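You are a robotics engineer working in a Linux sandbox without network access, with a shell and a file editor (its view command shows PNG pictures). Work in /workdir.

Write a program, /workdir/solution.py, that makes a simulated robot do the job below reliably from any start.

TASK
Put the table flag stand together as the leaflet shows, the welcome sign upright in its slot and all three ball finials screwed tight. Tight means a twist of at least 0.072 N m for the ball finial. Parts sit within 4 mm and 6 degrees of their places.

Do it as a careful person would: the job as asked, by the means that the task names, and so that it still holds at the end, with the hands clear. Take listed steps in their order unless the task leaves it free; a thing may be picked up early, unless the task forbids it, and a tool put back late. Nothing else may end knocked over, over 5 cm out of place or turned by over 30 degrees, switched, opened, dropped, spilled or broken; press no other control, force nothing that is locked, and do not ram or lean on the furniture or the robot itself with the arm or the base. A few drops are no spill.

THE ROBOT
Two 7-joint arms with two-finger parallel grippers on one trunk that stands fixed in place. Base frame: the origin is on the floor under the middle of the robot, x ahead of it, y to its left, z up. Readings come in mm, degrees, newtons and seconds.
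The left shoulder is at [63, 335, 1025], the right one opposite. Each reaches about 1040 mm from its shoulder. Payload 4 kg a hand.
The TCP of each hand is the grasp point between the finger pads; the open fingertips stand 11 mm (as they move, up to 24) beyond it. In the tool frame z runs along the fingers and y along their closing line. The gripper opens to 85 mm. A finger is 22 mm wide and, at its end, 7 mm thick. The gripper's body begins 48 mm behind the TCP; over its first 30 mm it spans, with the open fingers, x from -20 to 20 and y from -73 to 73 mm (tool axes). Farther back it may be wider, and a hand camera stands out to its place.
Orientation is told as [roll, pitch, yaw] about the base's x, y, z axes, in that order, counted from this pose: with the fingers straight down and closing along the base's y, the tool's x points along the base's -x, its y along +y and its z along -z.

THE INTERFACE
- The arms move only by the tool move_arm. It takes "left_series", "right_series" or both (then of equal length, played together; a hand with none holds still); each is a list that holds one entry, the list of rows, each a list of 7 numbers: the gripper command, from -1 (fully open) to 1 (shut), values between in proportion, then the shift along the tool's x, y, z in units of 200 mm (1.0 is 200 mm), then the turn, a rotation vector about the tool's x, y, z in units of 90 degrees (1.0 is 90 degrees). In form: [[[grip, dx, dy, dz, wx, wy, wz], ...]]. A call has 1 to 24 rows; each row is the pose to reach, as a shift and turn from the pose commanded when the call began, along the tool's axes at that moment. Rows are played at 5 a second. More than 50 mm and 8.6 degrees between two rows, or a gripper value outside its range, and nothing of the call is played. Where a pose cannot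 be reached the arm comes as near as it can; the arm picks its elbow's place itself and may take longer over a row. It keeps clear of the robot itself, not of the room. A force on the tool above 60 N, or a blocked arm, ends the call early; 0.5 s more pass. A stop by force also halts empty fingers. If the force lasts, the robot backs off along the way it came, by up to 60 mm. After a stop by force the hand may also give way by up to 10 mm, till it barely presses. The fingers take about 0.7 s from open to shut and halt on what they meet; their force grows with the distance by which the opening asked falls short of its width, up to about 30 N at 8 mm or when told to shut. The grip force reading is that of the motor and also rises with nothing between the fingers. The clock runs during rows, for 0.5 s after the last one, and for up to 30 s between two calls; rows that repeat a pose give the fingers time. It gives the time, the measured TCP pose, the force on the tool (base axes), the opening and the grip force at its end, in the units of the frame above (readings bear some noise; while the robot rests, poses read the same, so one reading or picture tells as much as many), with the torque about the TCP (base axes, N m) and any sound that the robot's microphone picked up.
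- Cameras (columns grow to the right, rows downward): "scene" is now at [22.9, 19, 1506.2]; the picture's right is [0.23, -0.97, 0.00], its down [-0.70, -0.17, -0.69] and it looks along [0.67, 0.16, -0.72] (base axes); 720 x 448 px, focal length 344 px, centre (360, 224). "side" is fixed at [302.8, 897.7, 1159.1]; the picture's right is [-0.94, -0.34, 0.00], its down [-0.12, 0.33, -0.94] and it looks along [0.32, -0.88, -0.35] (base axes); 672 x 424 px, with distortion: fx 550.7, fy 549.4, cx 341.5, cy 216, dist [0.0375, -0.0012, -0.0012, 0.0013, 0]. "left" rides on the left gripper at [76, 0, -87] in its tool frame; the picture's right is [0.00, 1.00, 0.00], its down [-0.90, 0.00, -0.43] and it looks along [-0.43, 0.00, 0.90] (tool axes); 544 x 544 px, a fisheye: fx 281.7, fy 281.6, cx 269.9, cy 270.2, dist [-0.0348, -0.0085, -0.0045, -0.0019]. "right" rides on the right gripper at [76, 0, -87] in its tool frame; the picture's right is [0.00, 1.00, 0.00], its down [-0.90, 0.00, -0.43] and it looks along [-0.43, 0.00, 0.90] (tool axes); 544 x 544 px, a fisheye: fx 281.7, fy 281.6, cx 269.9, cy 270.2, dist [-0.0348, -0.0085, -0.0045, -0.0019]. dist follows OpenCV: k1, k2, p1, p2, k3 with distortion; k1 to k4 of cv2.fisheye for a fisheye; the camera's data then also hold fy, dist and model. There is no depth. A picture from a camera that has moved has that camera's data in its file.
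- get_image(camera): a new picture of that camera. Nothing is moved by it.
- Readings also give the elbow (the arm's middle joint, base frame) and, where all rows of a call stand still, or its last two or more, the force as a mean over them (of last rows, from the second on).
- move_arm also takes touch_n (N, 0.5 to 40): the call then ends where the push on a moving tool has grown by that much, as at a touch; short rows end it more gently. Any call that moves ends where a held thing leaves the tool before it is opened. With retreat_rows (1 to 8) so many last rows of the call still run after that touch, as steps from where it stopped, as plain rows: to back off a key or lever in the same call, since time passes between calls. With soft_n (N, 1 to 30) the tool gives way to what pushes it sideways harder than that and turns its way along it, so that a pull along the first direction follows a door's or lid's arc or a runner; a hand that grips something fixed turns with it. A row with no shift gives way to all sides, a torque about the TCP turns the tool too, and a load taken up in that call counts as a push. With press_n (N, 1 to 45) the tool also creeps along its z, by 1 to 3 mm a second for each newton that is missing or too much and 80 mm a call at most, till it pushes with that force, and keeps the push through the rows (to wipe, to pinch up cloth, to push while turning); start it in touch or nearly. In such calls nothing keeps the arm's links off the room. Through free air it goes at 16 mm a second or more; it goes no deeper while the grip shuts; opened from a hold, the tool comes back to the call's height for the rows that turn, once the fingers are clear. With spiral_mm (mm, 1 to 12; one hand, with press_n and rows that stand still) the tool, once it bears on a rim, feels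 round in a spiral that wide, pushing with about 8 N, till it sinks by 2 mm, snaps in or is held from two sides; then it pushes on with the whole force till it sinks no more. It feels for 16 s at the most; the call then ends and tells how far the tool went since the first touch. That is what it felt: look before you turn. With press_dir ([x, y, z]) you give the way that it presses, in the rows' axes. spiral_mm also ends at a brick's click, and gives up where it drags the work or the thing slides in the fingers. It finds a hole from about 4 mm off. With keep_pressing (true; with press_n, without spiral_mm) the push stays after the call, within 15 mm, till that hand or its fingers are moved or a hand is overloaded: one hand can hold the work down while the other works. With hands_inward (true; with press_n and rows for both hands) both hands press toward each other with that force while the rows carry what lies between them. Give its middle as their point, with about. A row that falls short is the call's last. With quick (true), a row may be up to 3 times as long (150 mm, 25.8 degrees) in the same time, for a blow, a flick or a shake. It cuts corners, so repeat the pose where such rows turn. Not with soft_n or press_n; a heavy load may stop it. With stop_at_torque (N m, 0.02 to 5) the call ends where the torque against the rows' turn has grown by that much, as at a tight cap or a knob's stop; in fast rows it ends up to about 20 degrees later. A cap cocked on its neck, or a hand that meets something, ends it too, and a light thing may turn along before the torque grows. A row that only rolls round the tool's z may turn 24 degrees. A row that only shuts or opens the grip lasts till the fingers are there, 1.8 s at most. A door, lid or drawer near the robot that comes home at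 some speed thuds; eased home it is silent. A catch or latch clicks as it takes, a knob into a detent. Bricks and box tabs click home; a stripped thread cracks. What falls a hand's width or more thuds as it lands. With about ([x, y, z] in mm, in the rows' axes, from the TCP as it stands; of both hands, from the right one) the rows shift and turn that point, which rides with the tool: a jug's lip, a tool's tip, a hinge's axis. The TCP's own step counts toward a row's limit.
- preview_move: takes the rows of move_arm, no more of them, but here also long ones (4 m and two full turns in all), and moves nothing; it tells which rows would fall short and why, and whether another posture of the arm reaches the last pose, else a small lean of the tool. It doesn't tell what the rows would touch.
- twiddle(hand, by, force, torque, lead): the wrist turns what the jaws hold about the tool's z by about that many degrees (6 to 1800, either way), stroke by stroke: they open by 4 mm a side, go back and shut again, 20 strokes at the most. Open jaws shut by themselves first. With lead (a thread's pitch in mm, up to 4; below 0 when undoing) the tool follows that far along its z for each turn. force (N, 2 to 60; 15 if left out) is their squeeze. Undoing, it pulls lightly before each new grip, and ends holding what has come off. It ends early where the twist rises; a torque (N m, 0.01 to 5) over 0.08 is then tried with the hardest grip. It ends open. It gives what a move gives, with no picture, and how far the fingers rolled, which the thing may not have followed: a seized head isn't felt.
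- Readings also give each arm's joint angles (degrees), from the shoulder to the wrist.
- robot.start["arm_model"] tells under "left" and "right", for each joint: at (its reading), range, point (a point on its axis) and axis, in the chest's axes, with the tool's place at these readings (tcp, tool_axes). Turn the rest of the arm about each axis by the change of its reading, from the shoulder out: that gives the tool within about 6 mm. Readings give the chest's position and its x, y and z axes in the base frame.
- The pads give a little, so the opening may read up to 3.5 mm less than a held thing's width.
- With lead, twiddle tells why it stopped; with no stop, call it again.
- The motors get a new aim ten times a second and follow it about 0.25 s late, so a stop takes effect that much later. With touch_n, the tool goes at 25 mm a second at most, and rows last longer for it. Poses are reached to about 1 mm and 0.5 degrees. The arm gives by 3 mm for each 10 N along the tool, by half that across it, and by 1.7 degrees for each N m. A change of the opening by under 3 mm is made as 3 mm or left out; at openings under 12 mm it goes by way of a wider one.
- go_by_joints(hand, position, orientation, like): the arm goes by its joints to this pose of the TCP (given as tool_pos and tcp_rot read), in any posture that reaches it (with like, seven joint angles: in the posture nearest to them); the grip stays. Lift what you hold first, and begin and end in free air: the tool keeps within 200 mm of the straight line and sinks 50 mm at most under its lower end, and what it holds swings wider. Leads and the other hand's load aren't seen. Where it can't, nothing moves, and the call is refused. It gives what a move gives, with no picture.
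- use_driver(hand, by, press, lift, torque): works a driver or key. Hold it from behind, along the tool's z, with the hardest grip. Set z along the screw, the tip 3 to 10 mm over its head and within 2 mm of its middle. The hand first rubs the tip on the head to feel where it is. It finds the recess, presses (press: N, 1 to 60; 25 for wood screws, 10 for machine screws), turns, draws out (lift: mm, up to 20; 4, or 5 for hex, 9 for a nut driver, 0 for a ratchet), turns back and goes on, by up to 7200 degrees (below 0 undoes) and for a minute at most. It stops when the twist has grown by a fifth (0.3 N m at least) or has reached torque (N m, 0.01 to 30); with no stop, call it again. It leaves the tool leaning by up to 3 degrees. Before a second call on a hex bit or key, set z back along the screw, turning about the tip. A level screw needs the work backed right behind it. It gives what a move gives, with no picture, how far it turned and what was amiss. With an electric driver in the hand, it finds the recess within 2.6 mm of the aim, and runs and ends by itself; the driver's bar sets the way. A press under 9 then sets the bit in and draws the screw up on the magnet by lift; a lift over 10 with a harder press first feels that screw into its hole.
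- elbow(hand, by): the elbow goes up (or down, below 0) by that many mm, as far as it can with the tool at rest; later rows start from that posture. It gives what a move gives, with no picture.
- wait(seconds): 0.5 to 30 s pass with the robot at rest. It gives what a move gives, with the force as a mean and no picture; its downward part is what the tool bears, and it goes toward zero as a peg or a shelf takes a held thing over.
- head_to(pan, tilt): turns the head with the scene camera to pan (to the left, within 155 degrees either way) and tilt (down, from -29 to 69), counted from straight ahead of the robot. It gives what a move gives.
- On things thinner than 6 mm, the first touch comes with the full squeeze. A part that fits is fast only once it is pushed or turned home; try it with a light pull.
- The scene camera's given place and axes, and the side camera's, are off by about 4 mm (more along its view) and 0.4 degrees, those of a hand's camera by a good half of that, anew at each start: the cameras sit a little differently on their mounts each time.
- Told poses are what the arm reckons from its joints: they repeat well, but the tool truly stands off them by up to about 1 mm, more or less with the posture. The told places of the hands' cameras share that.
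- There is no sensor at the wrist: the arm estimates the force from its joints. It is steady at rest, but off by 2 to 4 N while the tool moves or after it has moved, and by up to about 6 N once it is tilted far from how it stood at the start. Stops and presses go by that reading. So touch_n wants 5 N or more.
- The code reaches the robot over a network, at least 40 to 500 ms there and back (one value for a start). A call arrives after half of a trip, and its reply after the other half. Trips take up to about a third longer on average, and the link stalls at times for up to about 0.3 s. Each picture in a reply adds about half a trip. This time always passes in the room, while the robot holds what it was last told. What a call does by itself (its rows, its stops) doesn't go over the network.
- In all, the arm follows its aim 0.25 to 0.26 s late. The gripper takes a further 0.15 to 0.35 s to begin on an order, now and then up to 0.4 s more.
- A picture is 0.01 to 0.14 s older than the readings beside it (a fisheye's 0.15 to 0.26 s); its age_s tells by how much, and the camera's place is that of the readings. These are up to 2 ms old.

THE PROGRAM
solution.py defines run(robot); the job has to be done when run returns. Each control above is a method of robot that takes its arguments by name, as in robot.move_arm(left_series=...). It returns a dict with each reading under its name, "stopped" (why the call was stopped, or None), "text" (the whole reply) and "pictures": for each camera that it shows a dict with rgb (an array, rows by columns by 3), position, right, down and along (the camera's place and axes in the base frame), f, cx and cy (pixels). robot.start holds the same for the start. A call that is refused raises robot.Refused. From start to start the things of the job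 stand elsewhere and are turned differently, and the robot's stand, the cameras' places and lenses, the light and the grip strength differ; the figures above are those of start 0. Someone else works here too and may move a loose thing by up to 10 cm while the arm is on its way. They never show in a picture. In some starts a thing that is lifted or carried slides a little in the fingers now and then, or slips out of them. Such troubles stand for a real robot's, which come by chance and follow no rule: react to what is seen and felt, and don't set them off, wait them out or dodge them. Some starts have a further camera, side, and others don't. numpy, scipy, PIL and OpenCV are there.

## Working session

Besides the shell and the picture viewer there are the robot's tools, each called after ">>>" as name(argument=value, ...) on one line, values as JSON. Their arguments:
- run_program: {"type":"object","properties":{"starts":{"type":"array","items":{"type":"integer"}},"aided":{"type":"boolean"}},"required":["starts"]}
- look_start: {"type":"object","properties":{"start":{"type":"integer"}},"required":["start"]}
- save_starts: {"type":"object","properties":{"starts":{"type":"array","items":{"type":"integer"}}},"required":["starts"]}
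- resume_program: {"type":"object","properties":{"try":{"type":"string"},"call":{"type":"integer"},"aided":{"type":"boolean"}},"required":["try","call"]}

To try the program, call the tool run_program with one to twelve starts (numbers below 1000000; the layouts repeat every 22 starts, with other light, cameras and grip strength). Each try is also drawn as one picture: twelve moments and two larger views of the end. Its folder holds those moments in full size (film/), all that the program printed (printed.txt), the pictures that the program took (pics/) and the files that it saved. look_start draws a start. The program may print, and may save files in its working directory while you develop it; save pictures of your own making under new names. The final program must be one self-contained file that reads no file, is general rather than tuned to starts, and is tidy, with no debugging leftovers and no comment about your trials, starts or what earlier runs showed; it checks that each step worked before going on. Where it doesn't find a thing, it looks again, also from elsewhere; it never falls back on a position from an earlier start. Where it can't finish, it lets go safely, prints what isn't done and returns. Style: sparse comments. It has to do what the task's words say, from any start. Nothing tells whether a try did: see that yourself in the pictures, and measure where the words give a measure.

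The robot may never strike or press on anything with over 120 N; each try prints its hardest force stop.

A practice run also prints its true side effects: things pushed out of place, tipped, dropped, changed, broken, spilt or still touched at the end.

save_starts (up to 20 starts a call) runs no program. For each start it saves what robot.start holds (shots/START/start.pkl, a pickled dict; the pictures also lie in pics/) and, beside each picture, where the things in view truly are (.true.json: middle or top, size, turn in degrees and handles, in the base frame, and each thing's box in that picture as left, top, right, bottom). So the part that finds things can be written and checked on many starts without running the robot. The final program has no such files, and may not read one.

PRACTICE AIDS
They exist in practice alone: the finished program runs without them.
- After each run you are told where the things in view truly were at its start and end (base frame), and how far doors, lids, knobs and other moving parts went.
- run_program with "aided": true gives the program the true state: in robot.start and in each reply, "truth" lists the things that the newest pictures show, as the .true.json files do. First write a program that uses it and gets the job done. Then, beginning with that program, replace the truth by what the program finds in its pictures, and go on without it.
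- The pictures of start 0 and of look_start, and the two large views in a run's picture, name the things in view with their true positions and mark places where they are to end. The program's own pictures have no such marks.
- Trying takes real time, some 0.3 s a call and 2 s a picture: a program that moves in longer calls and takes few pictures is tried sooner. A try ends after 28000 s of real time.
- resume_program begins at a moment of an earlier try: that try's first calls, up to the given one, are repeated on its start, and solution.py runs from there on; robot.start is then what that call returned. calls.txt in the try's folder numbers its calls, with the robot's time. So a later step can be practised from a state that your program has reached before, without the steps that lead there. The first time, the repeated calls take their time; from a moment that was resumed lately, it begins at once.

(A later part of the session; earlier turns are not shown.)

```bash
cd /workdir/dev; cat a_core.py b_boxes.py b_shapes.py
```

```text
import copy
import itertools
from collections import namedtuple

import cv2
import numpy as np
from scipy.spatial.transform import Rotation

HANDS = ("left", "right")
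X, Y, Z = np.eye(3)
DOWN = np.diag([-1.0, 1.0, -1.0])


# ---------------------------------------------------------------- geometry

def vec(*v):
    return np.array(v, float)


def norm(v):
    return float(np.linalg.norm(v))


def unit(v):
    v = np.asarray(v, float)
    return v / (np.linalg.norm(v, axis=-1, keepdims=True) + 1e-12)


def rot(axis, degrees):
    return Rotation.from_rotvec(unit(axis) * np.radians(degrees)).as_matrix()


def rotvec(R):
    return Rotation.from_matrix(R).as_rotvec(degrees=True)


def from_rotvec(w):
    return Rotation.from_rotvec(np.array(w, float), degrees=True).as_matrix()


def angle(a, b):
    return float(np.degrees(np.arccos(np.clip(unit(a) @ unit(b), -1, 1))))


def heading(v):
    return float(np.degrees(np.arctan2(v[1], v[0])))


def level(degrees):
    return vec(np.cos(np.radians(degrees)), np.sin(np.radians(degrees)), 0)


def wrap(degrees):
    return (degrees + 180) % 360 - 180


def frame(z, x):
    z = unit(z)
    x = unit(x - (x @ z) * z)
    return np.column_stack([x, np.cross(z, x), z])


def pose(p=(0, 0, 0), R=np.eye(3)):
    T = np.eye(4)
    T[:3, :3], T[:3, 3] = R, p
    return T


def inv(T):
    return pose(-T[:3, :3].T @ T[:3, 3], T[:3, :3].T)


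def apply(T, points):
    return np.asarray(points, float) @ T[:3, :3].T + T[:3, 3]


def shifted(T, d):
    out = np.array(T)
    out[..., :3, 3] += d
    return out


def backed(T, distance):
    return shifted(T, -distance * T[..., :3, 2])


def turned(T, R, about):
    return pose(about + R @ (T[:3, 3] - about), R @ T[:3, :3])


def swing(a, b):
    """The shortest turn that takes direction a to b."""
    return rot(np.cross(a, b), angle(a, b))


def blend(A, B, t):
    w = rotvec(A[:3, :3].T @ B[:3, :3])
    return pose(A[:3, 3] + t * (B[:3, 3] - A[:3, 3]), A[:3, :3] @ from_rotvec(t * w))


def gap(A, B):
    return norm(A[:3, 3] - B[:3, 3]), norm(rotvec(A[:3, :3].T @ B[:3, :3]))


def tool_down(camera_heading, lean=0.0, lean_heading=None):
    """Tool axes with the fingers down; a lean swings them toward lean_heading."""
    R = frame(-Z, level(camera_heading))
    way = level(camera_heading if lean_heading is None else lean_heading)
    return rot(np.cross(way, Z), lean) @ R


# -------------------------------------------------------------- kinematics

def spin(axis, q):
    K = np.cross(np.eye(3), axis)
    q = np.radians(q)[:, None, None]
    return np.eye(3) + np.sin(q) * K + (1 - np.cos(q)) * (K @ K)


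class Chain:
    def __init__(self, model, chest):
        P, A = np.array(model["point"], float), unit(model["axis"])
        tcp, axes = np.array(model["tcp"], float), np.array(model["tool_axes"], float)
        for i, q in enumerate(model["at"]):
            R = rot(A[i], -q)
            P[i + 1:] = (P[i + 1:] - P[i]) @ R.T + P[i]
            A[i + 1:] = A[i + 1:] @ R.T
            tcp, axes = R @ (tcp - P[i]) + P[i], axes @ R.T
        self.points, self.axes = P + chest, np.round(A)
        self.tcp, self.tool = tcp + chest, np.round(axes.T)
        self.low, self.high = np.array(model["range"], float).T
        self.sign = self.axes.sum(1)
        self.shoulder = vec(*self.points[0, :2], self.points[1, 2])
        self.upper, self.fore, self.hand = np.diff([*self.points[1::2, 2], self.tcp[2]])

    def forward(self, q):
        n = len(q)
        R, p = np.tile(np.eye(3), (n, 1, 1)), np.tile(self.points[0], (n, 1))
        joints, axes = np.empty((n, 7, 3)), np.empty((n, 7, 3))
        for i, link in enumerate(np.diff([*self.points, self.tcp], axis=0)):
            joints[:, i], axes[:, i] = p, R @ self.axes[i]
            R = R @ spin(self.axes[i], q[:, i])
            p = p + R @ link
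        return p, R @ self.tool, joints, axes

    def refine(self, q, T, rounds=6):
        for i in range(rounds + 1):
            p, R, joints, axes = self.forward(q)
            turn = 0.5 * np.cross(R, T[..., :3, :3], axis=-2).sum(-1)
            err = np.concatenate([T[..., :3, 3] - p, 300 * turn], 1)
            if i < rounds:
                J = np.concatenate([np.cross(axes, p[:, None] - joints), 300 * axes], 2)
                step = J @ np.linalg.solve(J.transpose(0, 2, 1) @ J + 30 * np.eye(6), err[..., None])
                q = np.clip(q + np.clip(np.degrees(step[..., 0]), -15, 15), self.low, self.high)
        return q, np.linalg.norm(err, axis=1)

    def margin(self, q):
        return np.minimum(q - self.low, self.high - q).min(-1)

    def postures(self, T):
        """Joint angles that reach T, over the elbow's swing and both wrist branches."""
        reach = T[:3, 3] - self.hand * T[:3, 2] - self.shoulder
        d = norm(reach)
        if not 330 < d < self.upper + self.fore - 4:
            return np.empty((0, 7))
        F = frame(reach, Z)
        along = (d * d + self.upper ** 2 - self.fore ** 2) / (2 * d)
        around = np.radians(np.arange(-100, 101, 10.0))[:, None]
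        elbow = along * F[:, 2] + np.sqrt(self.upper ** 2 - along ** 2) * (
            np.cos(around) * F[:, 0] + np.sin(around) * F[:, 1])
        q, R = [], np.eye(3)
        for link in (elbow, reach - elbow, np.tile(T[:3, 2], (len(elbow), 1))):
            v = unit((link[:, None] @ R)[:, 0])
            q += [np.degrees(np.arctan2(v[:, 1], v[:, 0])), np.degrees(np.arccos(v[:, 2]))]
            R = R @ spin(Z, q[-2]) @ spin(Y, q[-1])
        x = (T[:3, :3] @ self.tool.T)[:, 0] @ R
        q = np.column_stack(q + [np.degrees(np.arctan2(x[:, 1], x[:, 0]))])
        q = wrap(np.vstack([q, q * [1, 1, 1, 1, 1, -1, 1] + [0, 0, 0, 0, 180, 0, 180]]) * self.sign)
        q = q[self.margin(q) > 0]
        if len(q):
            q, err = self.refine(q, T, 4)
            q = q[(err < 1) & (self.margin(q) > 3)]
        return q


# ------------------------------------------------------------------- boxes

NOTHING = np.empty((0, 4, 4))


def box(x, y, z):
    """An oriented box: a pose whose last row holds the half sizes."""
    low, high = np.sort(np.array([x, y, z], float)).T
    B = pose((low + high) / 2)
    B[3, :3] = (high - low) / 2
    return B


def placed(T, boxes):
    out = np.array(boxes, float).reshape(-1, 4, 4)
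    out[:, :3] = T[:3, :3] @ out[:, :3]
    out[:, :3, 3] += T[:3, 3]
    return out


def grid(*axes):
    return np.stack(np.meshgrid(*axes, indexing="ij"), -1).reshape(-1, len(axes))


def beads(boxes):
    """Spheres (x, y, z, radius) that fill the boxes."""
    out = [np.empty((0, 4))]
    for B in boxes:
        radius = B[3, :3].min()
        room = B[3, :3] - radius
        counts = np.ceil(2 * room / max(1.3 * radius, 6) - 0.05).astype(int) + 1
        P = apply(B, grid(*[np.linspace(-r, r, n) for r, n in zip(room, counts)]))
        out.append(np.column_stack([P, np.full(len(P), radius)]))
    return np.vstack(out)


def carried(T, spheres):
    """The spheres, or points, at each of the poses T."""
    P = spheres[:, :3] @ T[:, :3, :3].transpose(0, 2, 1) + T[:, None, :3, 3]
    return np.concatenate([P, np.broadcast_to(spheres[:, 3:], (*P.shape[:2], spheres.shape[1] - 3))], 2)


def dots(points):
    return np.concatenate([points, 0 * points[..., :1]], -1)


def clearance(spheres, boxes, enough=40.0):
    """Least distance to the boxes for each row of spheres; below 0 inside one."""
    S = spheres.reshape(-1, 4)
    least = np.full(len(S), float(enough))
    for B in boxes:
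        reach = np.abs(B[:3, :3]) @ B[3, :3] + enough
        near = np.flatnonzero(np.abs(S[:, 2] - B[2, 3]) < reach[2] + S[:, 3])
        near = near[(np.abs(S[near, :2] - B[:2, 3]) < reach[:2] + S[near, 3:]).all(1)]
        out = np.abs((S[near, :3] - B[:3, 3]) @ B[:3, :3]) - B[3, :3]
        d = np.linalg.norm(np.maximum(out, 0), axis=1) + np.minimum(out.max(1), 0)
        least[near] = np.minimum(least[near], d - S[near, 3])
    return least.reshape(spheres.shape[:2]).min(1, initial=enough)


def hidden(eye, points, boxes, slack=0.3):
    """Which of the points lie behind a box as seen from eye."""
    R, half = boxes[:, :3, :3], boxes[:, None, 3, :3]
    origin = (eye - boxes[:, None, :3, 3]) @ R
    way = (points - eye) @ R + 1e-9
    a, b = (-half - origin) / way, (half - origin) / way
    enter, leave = np.minimum(a, b).max(2), np.maximum(a, b).min(2)
    end = 1 - slack / np.linalg.norm(points - eye, axis=1)
    return ((enter < leave) & (enter > 0) & (enter < end)).any(0)


def fingertip(opening):
    """How far the fingers end beyond the TCP."""
    return np.sqrt(57.15 ** 2 - (opening / 2 - 4.9) ** 2) - 32.05


def hand_boxes(opening):
    inner, tip = opening / 2, fingertip(opening)
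    outer = 63 + 0.13 * opening
    fingers = [((-11, 11), (inner, inner + 7), (tip - 37, tip)),
               ((-11, 11), (inner, inner + 13), (tip - 44, tip - 6)),
               ((-19, 19), (inner + 2, inner + 31), (tip - 68, tip - 42)),
               ((-19, 19), (inner + 8, (inner + 31 + outer) / 2), (tip - 82, tip - 55)),
               ((-19, 19), (25, outer), (-78 - 0.15 * opening, -52))]
    return np.array([box(x, side * np.array(y), z) for x, y, z in fingers for side in (1, -1)] + [
        box((-20, 20), (-42, 42), (-104, -48)), box((-38, 38), (-38, 38), (-225, -98)),
        box((-47, 47), (-47, 47), (-356, -190)), box((-58, -28), (-20, 20), (-121, -81)),
        box((35, 79), (-46, 46), (-170, -134)), box((35, 68), (-6, 6), (-124, -103)),
        box((65, 99), (-16, 16), (-116, -82))])


def finger_beads(opening):
    boxes = hand_boxes(opening)[:4]
    corners = [apply(B, grid((-1, 1), (-1, 1), (1,)) * B[3, :3]) for B in boxes]
    return np.vstack([beads(boxes), dots(np.vstack(corners))])


def palm_beads(opening):
    return beads(hand_boxes(opening)[4:])


def hand_beads(opening):
    return np.vstack([finger_beads(opening), palm_beads(opening)])


# ------------------------------------------------------------------ shapes

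TABLE = 740.0
UPRIGHT = np.eye(3)
ROLLS = range(0, 360, 15)


def block(x, y, z):
    return grid(x, y, z).astype(float)


def drum(radius, z, x=0.0, y=0.0):
    ring = radius * np.array([level(a) for a in range(0, 360, 12)])
    return np.vstack([ring + (x, y, height) for height in z])


def ball(radius, z):
    return np.vstack([drum(radius * np.cos(a), [z + radius * np.sin(a)]) for a in np.linspace(-1.5, 1.5, 17)])


def diamond(half_x, half_z, y):
    return vec((-half_x, 0, 0), (0, 0, half_z), (half_x, 0, 0), (0, 0, -half_z)) + (36, y, 0)


class Shape:
    """Convex solids and flat marks for the edge fit, coloured probes for the search.

    rests lists the ways it can stand or lie, as (axes, height of the origin over the table);
    play is how far it may be off such a rest, in mm and degrees. Edges under floor lie in shadow.
    """

    def __init__(self, solids, probes=(), rests=(), marks=(), play=(0.5, 0.1), floor=-np.inf):
        self.solids, self.probes, self.rests, self.marks = solids, probes, rests, marks
        self.play, self.floor = play, floor
        self.boxes = np.array([box(*zip(V.min(0), V.max(0))) for _, V in solids])
        self.corners = np.vstack([V for _, V in solids])
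        self.middle = (self.corners.min(0) + self.corners.max(0)) / 2
        self.grasps = []


class Grasps:
    """Ways to pinch a shape at one width, each given as (point, closing line, approach, depth, cost).

    The fingertips end depth past the point; bite is the least that they must reach below it
    where a surface is in their way, and sink takes them on into touch with it. The hand camera is best on
    the side that camera points to. With a slew, the fingers come in that many degrees askew and turn the
    thing as they shut.
    """

    def __init__(self, shape, width, opening, ways, camera, bite=6.0, sink=0.0, shut=0.0, slews=()):
        self.width, self.opening, self.bite, self.sink, self.shut, self.slew = width, opening, bite, sink, shut, 0.0
        rows = [(pose(point - (fingertip(width) - depth) * unit(z), frame(z, side * np.cross(y, z))), depth, cost)
                for point, y, z, depth, cost in ways for side in (1, -1)]
        T, depth, cost = map(np.array, zip(*rows))
        hand, body = hand_boxes(width + 2), np.vstack([beads(shape.boxes), dots(shape.corners)])
        hand[:, 3, 0] += 1.5
        free = clearance(carried(np.linalg.inv(T), body), hand, 2) > -1
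        self.T, self.depth, self.cost = T[free], depth[free], (cost - T[:, :3, 0] @ camera)[free]
        shape.grasps.append(self)
        for slew, side in grid(slews, (1, -1)):
            askew = copy.copy(self)
            askew.slew, askew.opening = side * slew, opening + 0.5 * slew
            shape.grasps.append(askew)


def around_axis(heights, slopes, best):
    return [(height * Z, level(roll + 90), rot(level(roll + 90), -slope) @ -Z, 11, abs(slope - best) / 30)
            for height in heights for slope in slopes for roll in ROLLS]


def base_shape():
    return Shape(
        [("white", block((-120, 120), (-37.5, 37.5), (0, 8))), ("white", block((-120, 120), (-9.5, 37.5), (8, 30))),
         ("brass", block((-53.2, 53.2), (-29.8, -19.6), (8, 16)))],
        [("white", grid((-112, -60, -30, 30, 60, 112), (-3, 31), (30,))),
         ("white", grid((-110, -75, 75, 110), (-31,), (8,))),
         ("-white", np.vstack([grid((-135, 135), (-25, 0, 25), (15,)), grid((-100, 0, 100), (-50, 55), (15,))])),
         ("brass", grid((-40, 0, 40), (-29, -21), (15,)))],
        [(UPRIGHT, 0)],
        [("crease", block((-120, 120), y, (z,))) for y, z in (((-37.8, -9.5), 8), ((-9.5, 37.4), 30))]
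        + [("dark", drum(4.7, [30.0], *hole[:2])) for hole in HOLES], floor=1)


def sign_shape():
    shape = Shape(
        [("blue", block((-49.7, 49.7), (-1.9, 1.9), (0, 36)))],
        [("blue", np.vstack([grid(np.linspace(-46, 46, 7), (0,), (29, 34)), grid((-47, 47), (0,), (12, 21))])),
         ("-blue", np.vstack([grid((-57, 57), (0,), (12, 30)), grid((-35, 0, 35), (-9, 9), (44,))]))],
        [(UPRIGHT, 8), (UPRIGHT, 0), (rot(X, 90), 2)], play=(1, 1))
    Grasps(shape, 4, 12, [(vec(x, 0, z), Y, rot(Y, lean) @ -Z, 7, abs(x) / 25 + abs(lean) / 40 + z / 4)
                          for x in (-40, -20, 0, 20, 40) for z in (30, 34) for lean in range(-75, 76, 15)], 0 * Z)
    Grasps(shape, 36, 46, [(vec(x, 0, 18), Z, rot(Z, lean) @ Y * side, 3, abs(lean) / 20)
                           for x in (-33, 33) for side in (1, -1) for lean in range(-30, 31, 10)],
           0 * Z, bite=0.4, sink=2)
    return shape


def mast_shape(extra):
    steps = [(8.9, 21, 25), (6, 25, 75 + extra), (3.4, 75 + extra, 127 + extra), (2.35, 127 + extra, 137 + extra)]
    pin = np.vstack([drum(3.9, [0]), drum(4.7, (1, 21))])
    slope = 2.9 / (52 + extra)
    shape = Shape([("brass", pin)] + [("brass", drum(r, z)) for r, *z in steps],
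                  [("brass", grid((0,), (0,), np.linspace(24, 130 + extra, 14))),
                   ("-brass", grid((0,), (0,), (150 + extra, 160 + extra, 170 + extra)))],
                  [(UPRIGHT, 7), (rot(Y, 90 + np.degrees(slope)), 8.9 + 23 * slope)], play=(1, 1.5))
    Grasps(shape, 12, 26, around_axis([58], (35, 45, 60, 75, 90, 105), 45)
           + [(*way[:4], 8) for way in around_axis((38, 64 + extra), (45, 70, 90, 110, 135), 45)],
           -1.5 * Z, bite=5, slews=(15,))
    return shape


def finial_shape():
    shape = Shape(
        [("brass", drum(7, (0, 8))), ("brass", drum(8.4, (8, 13.4))), ("brass", ball(8.9, BALL))],
        [("brass", np.vstack([grid((0,), (-4, 4), (2, 8)), grid((0,), (-6.5, 0, 6.5), (13, 21)), [(0, 0, 27)]])),
         ("-brass", np.vstack([grid((0,), (-10, 10), (1, 5)), grid((0,), (-13, 13), (21,)), -6 * Z, 35 * Z]))],
        [(rot(Y, 88), 8), (UPRIGHT, 0)], play=(0.7, 3))
    Grasps(shape, 18, 28, around_axis([BALL], (45, 60, 75, 90, 105, 120, 135), 60), -Z, slews=(15, 30))
    Grasps(shape, 30, 38, [(15 * Z + aside * level(roll + 90), Z, level(roll), 6, 6 + abs(aside) / 2)
                           for roll in ROLLS for aside in (-5, 0, 5)], 0 * Z, bite=2.5, slews=(15, 30))
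    return shape


def flag_shape(colour, mark):
    halves = [np.array([(x, y, s * z) for x, z in ((6, 0), (66, 0), (77.6, 27.5), (6, 27.5)) for y in (-0.8, 0.8)])
              for s in (1, -1)]
    cloth = (colour, np.vstack([grid((0, 14, 58), (0,), (-22, 0, 22)), grid((36, 70), (0,), (-23, 23)),
                                grid((0,), (-5, 5), (-22, 22))]))
    emblem = (mark, diamond(10.5, 12, 0))
    around = ("-" + colour, np.vstack([grid((-13,), (0,), (-15, 15)), grid((15, 65), (0,), (-35, 35)), [(76, 0, 0)]]))
    shape = Shape([(colour, drum(7, (-27.5, 27.5)))] + [(colour, half) for half in halves],
                  [emblem, cloth, around] if colour == "white" else [cloth, emblem, around],
                  [(UPRIGHT, 27.5), (UPRIGHT, 41.5), (rot(Y, 4.7) @ rot(X, 90), 7), (rot(X, 90), 17)],
                  [(c, diamond(*size, y)) for c, size in ((mark, (14.3, 16.4)), ("-" + mark, (6.2, 7.1)))
                   for y in (-0.85, 0.85)], play=(5, 10))
    both = (1, -1)
    Grasps(shape, 1.6, 16, [(vec(x, 0, 17 * s), Y, rot(Y, lean) @ Z * -s, 9, x / 30 + abs(lean) / 40)
                            for x in (23, 30, 44) for s in both for lean in range(-75, 76, 15)]
           + [(vec(59 + abs(z) / 3, 0, z), Y, rot(Y, lean) @ -X, 9, 7 + abs(lean) / 40)
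              for z in (-18, -9, 0, 9, 18) for lean in range(-60, 61, 15)],
           -0.7 * X, slews=(15, 30))
    Grasps(shape, 55, 63, [(vec(x, 0, 0), Z, rot(Z, lean) @ Y * s, 8, x / 10 + abs(lean) / 12)
                           for x in (21, 26, 32, 40, 49, 58) for s in both for lean in range(-50, 51, 10)],
           -0.7 * X, bite=2.8, shut=47, slews=(8, 15, 30))
    Grasps(shape, 14, 20, [(vec(0, 0, z), rot(Z, s * tilt) @ X, rot(Z, s * tilt) @ rot(X, lean) @ Y * -s,
                            (tilt / 8 - 11 * abs(np.sin(np.radians(lean)))) / np.cos(np.radians(lean)),
                            7 + abs(lean) / 15 + abs(tilt - 20) / 10 + abs(z) / 15)
                           for z in (-12, 0, 12) for s in both for tilt in (15, 20, 30, 45)
                           for lean in range(-30, 31, 15)], 0 * Z, bite=1.5, slews=(15,))
    return shape


def flag_holder_shape():
    inside = np.vstack([grid((-47, 47), np.linspace(-95, 95, 5), (14,)), grid((-24, 0, 24), (-95, 95), (14,))])
    outside = inside + 13 * np.sign(inside) * (np.abs(inside) == (47, 95, -1))
    pegs = [("peg", drum(3, (14, 42), -34, y)) for y in (-70, 0, 70)]
    return Shape([("board", block((-52.5, 52.5), (-100, 100), (0, 14))), *pegs],
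                 [("board", inside), ("-board", outside)], [(UPRIGHT, 0)])


def leaflet_shape():
    R = rot(X, -25)
    shape = Shape([("white", block((-210, 210), (0, 2), (0, 294)) @ R.T)],
                  [("white", np.vstack([grid(np.linspace(-200, 200, 9), (0,), (6, 20)),
                                        grid((-203, 203), (0,), (50, 90, 130))]) @ R.T),
                   ("-white", np.vstack([grid((-222, 222), (0,), (10, 50, 90)) @ R.T,
                                         grid(np.linspace(-200, 200, 7), (-12,), (0,))]))],
                  [(UPRIGHT, 0)], play=(0.5, 0.5))
    shape.boxes = placed(pose(R=R), box((-210, 210), (0, 250), (0, 294)))
    return shape


HOLES = [vec(x, 14.1, 30) for x in (-90, 0, 90)]
SLOT = vec(0, -24.7, 16)
BALL = 21.0
# Under the mast's top: the middle of the flag's sleeve, and the foot of a finial that is set on
SLEEVE, ENGAGED = 34.5, 2.0
THREAD, PITCH = 5.0, 0.8
BASE, SIGN, FINIAL, LEAFLET = base_shape(), sign_shape(), finial_shape(), leaflet_shape()
SHORT_MAST, TALL_MAST, FLAG_HOLDER = mast_shape(0), mast_shape(35), flag_holder_shape()
PINK_FLAG, RED_FLAG, WHITE_FLAG = flag_shape("pink", "white"), flag_shape("red", "white"), flag_shape("white", "blue")
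SIGN_HOLDER = Shape([("board", block((-60, 60), (-18, 18), (0, 8))), ("board", block((-55, 55), (-7, 7), (8, 16)))])
MAST_HOLDER = Shape([("board", block((-100, 100), (-35, 35), (0, 28)))])
OPEN_HAND = Shape([("dark", apply(B, block((-1, 1), (-1, 1), (-1, 1)) * B[3, :3])) for B in hand_boxes(50)])


class Part:
    """A thing on the table, or riding on a host: another part or a hand."""

    def __init__(self, name, shape, T=None):
        self.name, self.shape, self.host, self.local = name, shape, None, T

    @property
    def T(self):
        return self.host.T @ self.local if self.host else self.local

    @T.setter
    def T(self, T):
        self.local = inv(self.host.T) @ T if self.host else T

    def rides_on(self, other):
        return self is other or isinstance(self.host, Part) and self.host.rides_on(other)

    def hand_to(self, host):
        T, self.host = self.T, host
        self.T = T

    @property
    def boxes(self):
        return NOTHING if self.local is None else placed(self.T, self.shape.boxes)

    @property
    def middle(self):
        return apply(self.T, self.shape.middle)


def top_of(mast):
    return mast.shape.corners[:, 2].max()
```

```bash
cd /workdir/dev; cat c_vision.py
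```

```text
# ------------------------------------------------------------------ vision

AREA = vec((470, -430), (1000, 640))
FALLEN = vec(40, 40)  # the play of a part that has fallen onto other things
# log(red / green) and log(green / blue), counted from those of the table's wood
HUES = {"wood": (0.01, 0.05), "white": (-0.14, -0.18), "brass": (0.15, 0.58), "red": (0.75, -0.06),
        "pink": (0.28, -0.33), "blue": (-0.46, -0.5)}


def ramp(v, low, high):
    return np.clip((v - low) / (high - low), 0, 1)


def in_area(P):
    return ((P[..., :2] > AREA[0]) & (P[..., :2] < AREA[1])).all(-1)


class Picture:
    """A hand camera's picture; blockers are the robot's own boxes in it."""

    def __init__(self, data, tool, blockers):
        self.tool, self.blockers, self.told = tool, blockers, vec(*data["position"])
        self.eye, self.axes = self.told, np.column_stack([data[k] for k in ("right", "down", "along")])
        self.f, self.centre, self.dist = data["f"], vec(data["cx"], data["cy"]), data["dist"]
        self.rgb = cv2.GaussianBlur(np.float32(data["rgb"]), (0, 0), 0.7)
        r, g, b = np.log(self.rgb + 6).transpose(2, 0, 1)
        self.tones = np.dstack([r - g, g - b, g])
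        self.pixels = grid(np.arange(2, self.rgb.shape[0], 4), np.arange(2, self.rgb.shape[1], 4))[:, ::-1]
        self.rays = self.ray(self.pixels)
        self.open = np.linalg.norm(self.pixels - self.centre, axis=1) < 1.02 * self.f
        self.maps = {}
        self.mask(blockers)

    def mask(self, boxes):
        """Counts the pixels that show these boxes as unseen."""
        self.open = self.open & ~hidden(self.eye, self.eye + 2000 * self.rays, boxes)
        self.free = np.kron(self.open.reshape(self.rgb.shape[0] // 4, -1), np.ones((4, 4), bool))
        self.free[[0, -1]] = self.free[:, [0, -1]] = False
        return self

    def bend(self, theta):
        return theta * (1 + theta ** 2 * np.polyval(self.dist[::-1], theta ** 2))

    def project(self, P):
        d = (P - self.eye) @ self.axes
        r = np.hypot(d[..., 0], d[..., 1]) + 1e-9
        theta = np.minimum(np.arctan2(r, d[..., 2]), 1.4)
        return self.centre + d[..., :2] * (self.f * self.bend(theta) / r)[..., None]

    def ray(self, uv):
        d = (uv - self.centre) / self.f
        angles = np.linspace(0, 1.4, 100)
        theta = np.interp(np.linalg.norm(d, axis=1), self.bend(angles), angles)[:, None]
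        return np.hstack([unit(d) * np.sin(theta), np.cos(theta)]) @ self.axes.T

    def at_height(self, rays, z):
        return self.eye + rays * ((z - self.eye[2]) / np.minimum(rays[:, 2], -1e-3))[:, None]

    def index(self, uv):
        u, v = np.moveaxis(np.clip(np.rint(uv), 0, vec(*self.free.shape[::-1]) - 1).astype(int), -1, 0)
        return v, u

    def table_tones(self):
        tones = self.tones[self.index(self.pixels[self.open & in_area(self.at_height(self.rays, TABLE))])]
        return tones[np.linalg.norm(tones[:, :2] - np.median(tones[:, :2], 0), axis=1) < 0.08]

    def develop(self, wood, lens_offset):
        self.eye = self.told + self.tool[:3, :3] @ lens_offset
        a, b, light = (self.tones - np.float32(wood)).transpose(2, 0, 1)
        distance = np.array([np.hypot(a - hue[0], b - hue[1]) for hue in HUES.values()])
        weight = np.exp((distance.min(0) - distance) / 0.07)
        maps = dict(zip(HUES, weight / weight.sum(0)))
        maps["white"] *= ramp(light, -0.9, -0.45)
        maps["dark"] = ramp(-light, 0.25, 0.85)
        maps["board"] = cv2.GaussianBlur(maps["wood"] * ramp(light + 3 * b, -0.4, 0.8), (0, 0), 1)
        maps["peg"] = ramp(-light, -0.4, 0.6)
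        self.maps = maps

    def shade(self, colour, uv, exact=False):
        image = self.maps[colour.lstrip("-")]
        value = sample(image, uv) if exact else image[self.index(uv)]
        return 1 - value if colour[0] == "-" else value


def sample(image, uv):
    return cv2.remap(image, np.float32(uv), None, cv2.INTER_LINEAR, borderMode=cv2.BORDER_REPLICATE)


def agreement(colour, P, pictures, unseen=0.0):
    total, count = 0.3 * unseen, 0.3
    for picture in pictures:
        uv = picture.project(P)
        free = picture.free[picture.index(uv)]
        total, count = total + free * picture.shade(colour, uv), count + free
    return total / count


def likeness(shape, poses, pictures, unseen=0.0):
    """How well the colours at the shape's probes suit each of the poses, from 0 to 1."""
    scores = [agreement(colour, carried(poses, probes), pictures, unseen).mean(1) for colour, probes in shape.probes]
    return scores[0] ** 0.8 * np.prod(np.add(scores[1:], 0.15) / 1.15, 0) ** 0.7


def scatter(shape, poses, sigma, rng):
    """The poses, shaken about the shape's middle by sigma (x, y, z, and turns about them)."""
    noise = rng.normal(0, sigma, (len(poses), 6))
    out = poses.copy()
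    out[:, :3, :3] = from_rotvec(noise[:, 3:]) @ poses[:, :3, :3]
    out[:, :3, 3] += noise[:, :3] + (poses[:, :3, :3] - out[:, :3, :3]) @ shape.middle
    return out


def guesses(shape, play, pictures, scenery, rng, count):
    """Resting poses that put one of the shape's probes where the pictures agree on its colour."""
    colour, probes = shape.probes[0]
    rests = np.array([pose((0, 0, TABLE + z), R) for R, z in shape.rests])
    T = scatter(shape, rests[rng.integers(len(rests), size=600)], vec(0, 0, *play, play[1], 0) / 2, rng)
    T[:, 2, 3] += 2 * np.maximum(0, TABLE - 3 - carried(T, shape.corners)[..., 2].min(1))
    pins = carried(T, probes)[np.arange(len(T)), rng.integers(len(probes), size=len(T))]
    which, spots = [np.empty(0, int)], [np.empty((0, 3))]
    for picture in pictures:
        rays = picture.rays[picture.open & (picture.shade(colour, picture.pixels) > 0.5)]
        if len(rays):
            which.append(rng.integers(len(T), size=3000))
            spots.append(picture.at_height(rays[rng.integers(len(rays), size=3000)], pins[which[-1], 2]))
    which, spots = np.concatenate(which), np.vstack(spots)
    possible = in_area(spots) & (clearance(dots(spots[:, None]), scenery, 4) > 3)
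    weight = possible * agreement(colour, spots, pictures) ** 3
    if weight.sum() < 1:
        return NOTHING
    _, cell, crowd = np.unique(np.floor(spots / 20), axis=0, return_inverse=True, return_counts=True)
    weight /= crowd[cell] + 10
    chosen = rng.choice(len(spots), count, p=weight / weight.sum())
    turns = np.tile(np.eye(4), (count, 1, 1))
    turns[:, :3, :3], turns[:, :3, 3] = spin(Z, rng.uniform(0, 360, count)), spots[chosen]
    return turns @ shifted(T[which[chosen]], -pins[which[chosen]])


def distinct(shape, poses, scores, apart, count):
    """Indices of the best poses that differ from each other by more than apart."""
    marks = carried(poses, shape.probes[0][1][[0, -1]])
    keep, left = [], np.argsort(-scores)
    while len(left) and len(keep) < count:
        keep.append(left[0])
        left = left[np.linalg.norm(marks[left] - marks[left[0]], axis=2).max(1) > apart]
    return keep


def climb(shape, poses, pictures, sigma, rng, count):
    """The count best distinct poses, each improved by shrinking random steps."""
    scores = likeness(shape, poses, pictures)
    for scale, keep in zip((1, 0.8, 0.6, 0.45, 0.3, 0.2, 0.12), (10, 8, 6, 4, 3, 2, 2)):
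        best = distinct(shape, poses, scores, 10, keep * count)
        poses = np.repeat(poses[best], 240 // keep, 0)
        poses = scatter(shape, poses, scale * sigma * (np.arange(len(poses)) % (240 // keep) > 0)[:, None], rng)
        scores = likeness(shape, poses, pictures).reshape(len(best), -1)
        poses, scores = poses[scores.argmax(1) + scores.shape[1] * np.arange(len(best))], scores.max(1)
    return poses[distinct(shape, poses, scores, 10, count)]


def outline(shape, eye, spacing):
    """The shape's visible edges as (colour, points, tangents, outward normals) in its own frame."""
    pieces, cones, out = [*shape.solids, *shape.marks], [], []
    for _, V in pieces:
        W = (V - eye) @ frame(V.mean(0) - eye, vec(0.6, 0.5, 0.4))
        ring = V[cv2.convexHull(np.float32(100 * W[:, :2] / np.maximum(W[:, 2:], 1)), returnPoints=False).ravel()]
        edge = np.roll(ring, -1, 0) - ring
        cones.append((ring, edge, np.cross(edge, unit(ring - eye))))
    for i, ((colour, _), (ring, edge, normal)) in enumerate(zip(pieces, cones)):
        length = np.linalg.norm(normal, axis=1) + 1e-9
        ends = np.cumsum(length)
        at = np.arange(spacing / 2, ends[-1], spacing)
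        k = np.searchsorted(ends, at)
        P, N = ring[k] + edge[k] * (1 - (ends[k] - at) / length[k])[:, None], unit(normal[k])
        keep = ~hidden(eye, P, shape.boxes[[c != colour or i >= len(shape.solids) for c, _ in shape.solids]])
        keep &= P[:, 2] > shape.floor
        for j, (c, _) in enumerate(shape.solids):
            if c == colour and j != i:
                keep &= ((P + 0.5 * N - eye) @ cones[j][2].T > 0).any(1)
        if keep.any():
            out.append((colour, P[keep], unit(edge[k][keep]), N[keep]))
    return out


def edges(picture, part, blockers, reach):
    """Rows of (point, pixels per mm across the edge, pixels to the edge found, its strength)."""
    eye = apply(inv(part.T), picture.eye)
    steps = np.arange(-reach - 2, reach + 2.01, 0.5)
    rows = [np.empty((0, 8))]
    for colour, P, T, N in outline(part.shape, eye, 3.5 * norm(eye - part.shape.middle) / picture.f):
        P, T, N = apply(part.T, P), T @ part.T[:3, :3].T, N @ part.T[:3, :3].T
        uv = picture.project(P)
        seen = picture.free[picture.index(uv)] & ~hidden(picture.eye, P, blockers) & (P[:, 2] > TABLE - 3)
        if not seen.any():
            continue
        P, T, N, uv = P[seen], T[seen], N[seen], uv[seen]
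        across = unit((picture.project(P + 0.1 * T) - uv) @ [[0, 1], [-1, 0]])
        gain = 10 * ((picture.project(P + 0.1 * N) - uv) * across).sum(1, keepdims=True)
        line = uv[:, None] + steps[:, None] * (across * np.sign(gain))[:, None]
        rgb, gate = sample(picture.rgb, line), 0.6
        if colour != "crease":
            shade = picture.shade(colour, line, True)
            gate = np.clip(0.3 + shade[:, :-6] - shade[:, 6:], 0, 1)
        contrast = np.linalg.norm(rgb[:, 2:-4] - rgb[:, 4:-2], axis=2) / (rgb.mean((1, 2))[:, None] + 30)
        response = np.sqrt(contrast) * gate
        k = 1 + (response[:, 1:-1] / (1 + (steps[4:-4] / (1.5 * reach)) ** 2)).argmax(1)
        before, peak, after = (response[np.arange(len(P)), k + d] for d in (-1, 0, 1))
        offset = steps[k + 3] + 0.25 * np.clip((after - before) / (2 * peak - before - after + 1e-6), -1, 1)
        strength = np.minimum(peak / 0.3, 1) * (peak >= np.maximum(before, after))
        rows.append(np.column_stack([P, N * np.abs(gain), offset, strength]))
    return np.vstack(rows)


def fit(parts, priors, pictures, scenery, reaches=(8, 6, 4, 3, 2, 2), play=(0.2, 1.5)):
    """Fits the parts' poses on their hosts to the edges; a prior is (frame, sigma along and about its axes).

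    play is how far the first picture's camera, and each other one, may be off its place. Blur may widen or
    narrow an outline, so that is left free too. Returns, for each part and picture, how many edge points
    were in view and how well they matched.
    """
    starts, eyes = [(part.local, part.T) for part in parts], [picture.eye for picture in pictures]
    shape, n = (len(parts), len(pictures)), 6 * len(parts)
    m = n + 3 * len(pictures)
    sigma = np.concatenate([s for _, s in priors] + [[play[j > 0]] * 3 for j in range(len(pictures))]
                           + [np.full(np.prod(shape), 0.5)]) + 1e-3
    x = np.zeros(len(sigma))
    for reach in reaches:
        found, J = [], []
        for part in parts:
            others = [scenery] + [other.boxes for other in parts if other is not part]
            for j, picture in enumerate(pictures):
                rows = edges(picture, part, np.concatenate(others + [picture.blockers]), reach)
                A = np.zeros((len(rows), len(x)))
                for i, (F, _) in enumerate(priors):
                    if part.rides_on(parts[i]):
                        moment = np.radians(np.cross(rows[:, :3] - apply(F, x[6 * i:6 * i + 3]), rows[:, 3:6]))
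                        A[:, 6 * i:6 * i + 6] = np.hstack([rows[:, 3:6] @ F[:3, :3], moment @ F[:3, :3]])
                A[:, n + 3 * j:n + 3 * j + 3] = -rows[:, 3:6]
                A[:, m + len(J)] = 1
                found.append(rows[:, 6:])
                J.append(A)
        J, (offset, strength) = np.vstack(J), np.vstack(found).T
        step = np.zeros(len(x))
        for scale in np.geomspace(reach, reach / 3, 5):
            weight = strength ** 2 / (1 + ((offset - J @ step) / scale) ** 2) ** 2 / 1.5 ** 2
            step = np.linalg.solve((J.T * weight) @ J + np.diag(sigma ** -2), J.T @ (weight * offset) - x / sigma ** 2)
        x[:m] += step[:m]
        for part, (F, _), (local, T), move in zip(parts, priors, starts, x[:n].reshape(-1, 6)):
            part.local = local @ inv(T) @ F @ pose(move[:3], from_rotvec(move[3:])) @ inv(F) @ T
        for j, picture in enumerate(pictures):
            picture.eye = eyes[j] + x[n + 3 * j:n + 3 * j + 3]
    for picture, eye in zip(pictures, eyes):
        picture.eye = eye
    match = np.split(strength / (1 + (offset - J @ step) ** 4), np.cumsum([len(f) for f in found])[:-1])
    return np.reshape([len(k) for k in match], shape), np.reshape([k.sum() for k in match], shape)


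def presence(part, pictures, scenery):
    """The share of the part's unhidden probes that show its colour; 1 if too few are in view."""
    colour, probes = next(group for group in part.shape.probes if group[0] == part.shape.solids[0][0])
    P, shades = apply(part.T, probes), []
    for picture in pictures:
        uv = picture.project(P)
        seen = picture.free[picture.index(uv)] & ~hidden(picture.eye, P, scenery)
        nearby = [picture.shade(colour, uv[seen] + d) for d in grid((-3, 0, 3), (-3, 0, 3))]
        shades += list(np.max(nearby, 0))
    return np.mean(shades) if len(shades) >= 0.7 * len(probes) else 1.0


def rate(shape, T, play, pictures, masked, scenery):
    """Fits a loose part from pose T; gives how well the pictures bear it out, from 0 to 1, and the pose."""
    part = Part("", shape, T)
    near = np.argsort([norm(picture.eye - part.middle) for picture in pictures])[:6]
    prior = pose(part.middle), vec(10, 10, *play, play[1], 15)
    seen, matched = fit([part], [prior], [pictures[i] for i in near], scenery, (5, 3, 2, 2), (0.8, 0.8))
    quality = matched.sum() / (seen.sum() + 15) * likeness(shape, part.T[None], [masked[i] for i in near], 0.6)[0]
    return np.sqrt(quality) * (clearance(dots(part.middle[None, None]), scenery, 1)[0] > -2), part.T


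def search(shape, pictures, scenery, decoys, rng, count, sure, slack, hints):
    """Where such parts rest, as (quality, pose), the best first; decoys are known things of their colours.

    Unless count of them reach the quality sure, loose parts are also sought leaning or lying on other things.
    """
    masked, found = [copy.copy(picture).mask(decoys) for picture in pictures], []
    for play, weight in [(np.multiply(shape.play, slack), 1.0)] + [(FALLEN, 0.9)] * bool(shape.grasps):
        poses = guesses(shape, play / slack, masked, scenery, rng, 5000)
        if len(poses):
            poses = climb(shape, poses, masked, np.minimum(vec(6, 6, *play, play[1], 12), 12), rng, 2 + 2 * count)
        rated = [rate(shape, T, play, pictures, masked, scenery) for T in (*poses, *hints)]
        ranked, found = sorted(found + [(weight * quality, T) for quality, T in rated], key=lambda f: -f[0]), []
        for quality, T in ranked:
            if quality > 0.12 and all(norm(apply(T, shape.middle) - apply(B, shape.middle)) > 15 for _, B in found):
                found.append((quality, T))
        if sum(quality > sure for quality, _ in found) >= count:
            break
    return found


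def realigned(part, prior, pictures, scenery, rng):
    """The pose, well beyond the prior's range if need be, whose outline best follows its colour's border."""
    (F, sigma), best, rims = prior, np.zeros(6), []
    for picture in pictures:
        eye = apply(inv(part.T), picture.eye)
        pixel = norm(eye - part.shape.middle) / picture.f
        for colour, P, _, N in outline(part.shape, eye, 5 * pixel):
            seen = ~hidden(picture.eye, apply(part.T, P), np.concatenate([scenery, picture.blockers]))
            if colour != "crease":
                rims.append((picture, colour, P[seen], pixel * N[seen]))
    for scale, width in ((2.5, 4), (1.2, 3), (0.6, 2), (0.3, 1.5)):
        x = np.vstack([best, best + rng.normal(0, scale, (400, 6))])
        moves = np.tile(np.eye(4), (len(x), 1, 1))
        moves[:, :3, 3], moves[:, :3, :3] = x[:, :3] * sigma[:3], from_rotvec(x[:, 3:] * sigma[3:])
        poses, score = F @ moves @ inv(F) @ part.T, -0.1 * (x ** 2).sum(1)
        for picture, colour, P, N in rims:
            inner, outer = (picture.project(carried(poses, P + side * width * N)) for side in (-1, 1))
            step = picture.shade(colour, inner) - picture.shade(colour, outer)
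            score += (step * picture.free[picture.index(inner)]).sum(1)
        best = x[score.argmax()]
    return poses[score.argmax()]


def swivelled(flag, pictures, scenery):
    """The flag's pose, turned about its sleeve if its edges and colours fit clearly better so."""
    def support(T):
        part = Part("", flag.shape, T)
        rows = np.vstack([edges(picture, part, np.concatenate([scenery, picture.blockers]), 5) for picture in pictures])
        return (rows[:, 7] / (1 + (rows[:, 6] / 2.5) ** 4) - 0.4).sum()

    turns = np.arange(-180, 180, 4)
    poses = flag.T @ np.array([pose(R=rot(Z, turn)) for turn in turns])
    scores = 100 * likeness(flag.shape, poses, pictures, 0.5) + [*map(support, poses)]
    return poses[(scores + 6 * (turns == 0) - np.abs(turns) / 30).argmax()]


def right_way_up(sign, pictures):
    """The sign's pose that has the lettering, which is lighter than the rest, in its upper half."""
    bands = apply(sign.T, grid(np.arange(-38, 39), (0,), (12, 24))).reshape(-1, 2, 3)
    lead = 0.0
    for picture in pictures:
        pixels = picture.index(picture.project(bands))
        lead += picture.free[pixels].all(1) @ np.diff(picture.tones[pixels][..., 2])[:, 0]
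    return sign.T if lead > 0 else sign.T @ pose(36 * Z, rot(Y, 180))


def track(parts, priors, pictures, scenery, doubted=None, other=None):
    """Fits the parts, and again with the doubted one at another pose, which is kept if it is clearly better."""
    starts = [part.local for part in parts]
    seen, matched = fit(parts, priors, pictures, scenery)
    if doubted:
        first, moved = [part.local for part in parts], [part.rides_on(doubted) for part in parts]
        for part, local in zip(parts, starts):
            part.local = local
        doubted.T = other
        seen_there, matched_there = fit(parts, priors, pictures, scenery, (5, 4, 3, 2, 2))
        if (matched_there - matched)[moved].sum() > 5 + 0.2 * max(0, (seen_there - seen)[moved].sum()):
            return seen_there, matched_there
        for part, local in zip(parts, first):
            part.local = local
    return seen, matched


def lens_offset(pictures, opening):
    """How far the camera sits off its told place, from where it sees the open fingers' pads."""
    pads = Shape([("dark", vec((-11, 0, 0), (8, 0, 0), (-11, 0, -30)) + (0, side * opening / 2, fingertip(opening)))
                  for side in (1, -1)])
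    rows = []
    for picture in map(copy.copy, pictures):
        picture.blockers, picture.free = NOTHING, np.ones_like(picture.free)
        part = Part("", pads, picture.tool)
        _, matched = fit([part], [(picture.tool, vec(5, 5, 5, 0, 0, 0))], [picture], NOTHING, (12, 8, 5, 3, 2, 2))
        rows.append((matched.sum(), *-(inv(picture.tool) @ part.T)[:3, 3]))
    return np.median(sorted(rows)[len(rows) // 3:], 0)[1:]
```

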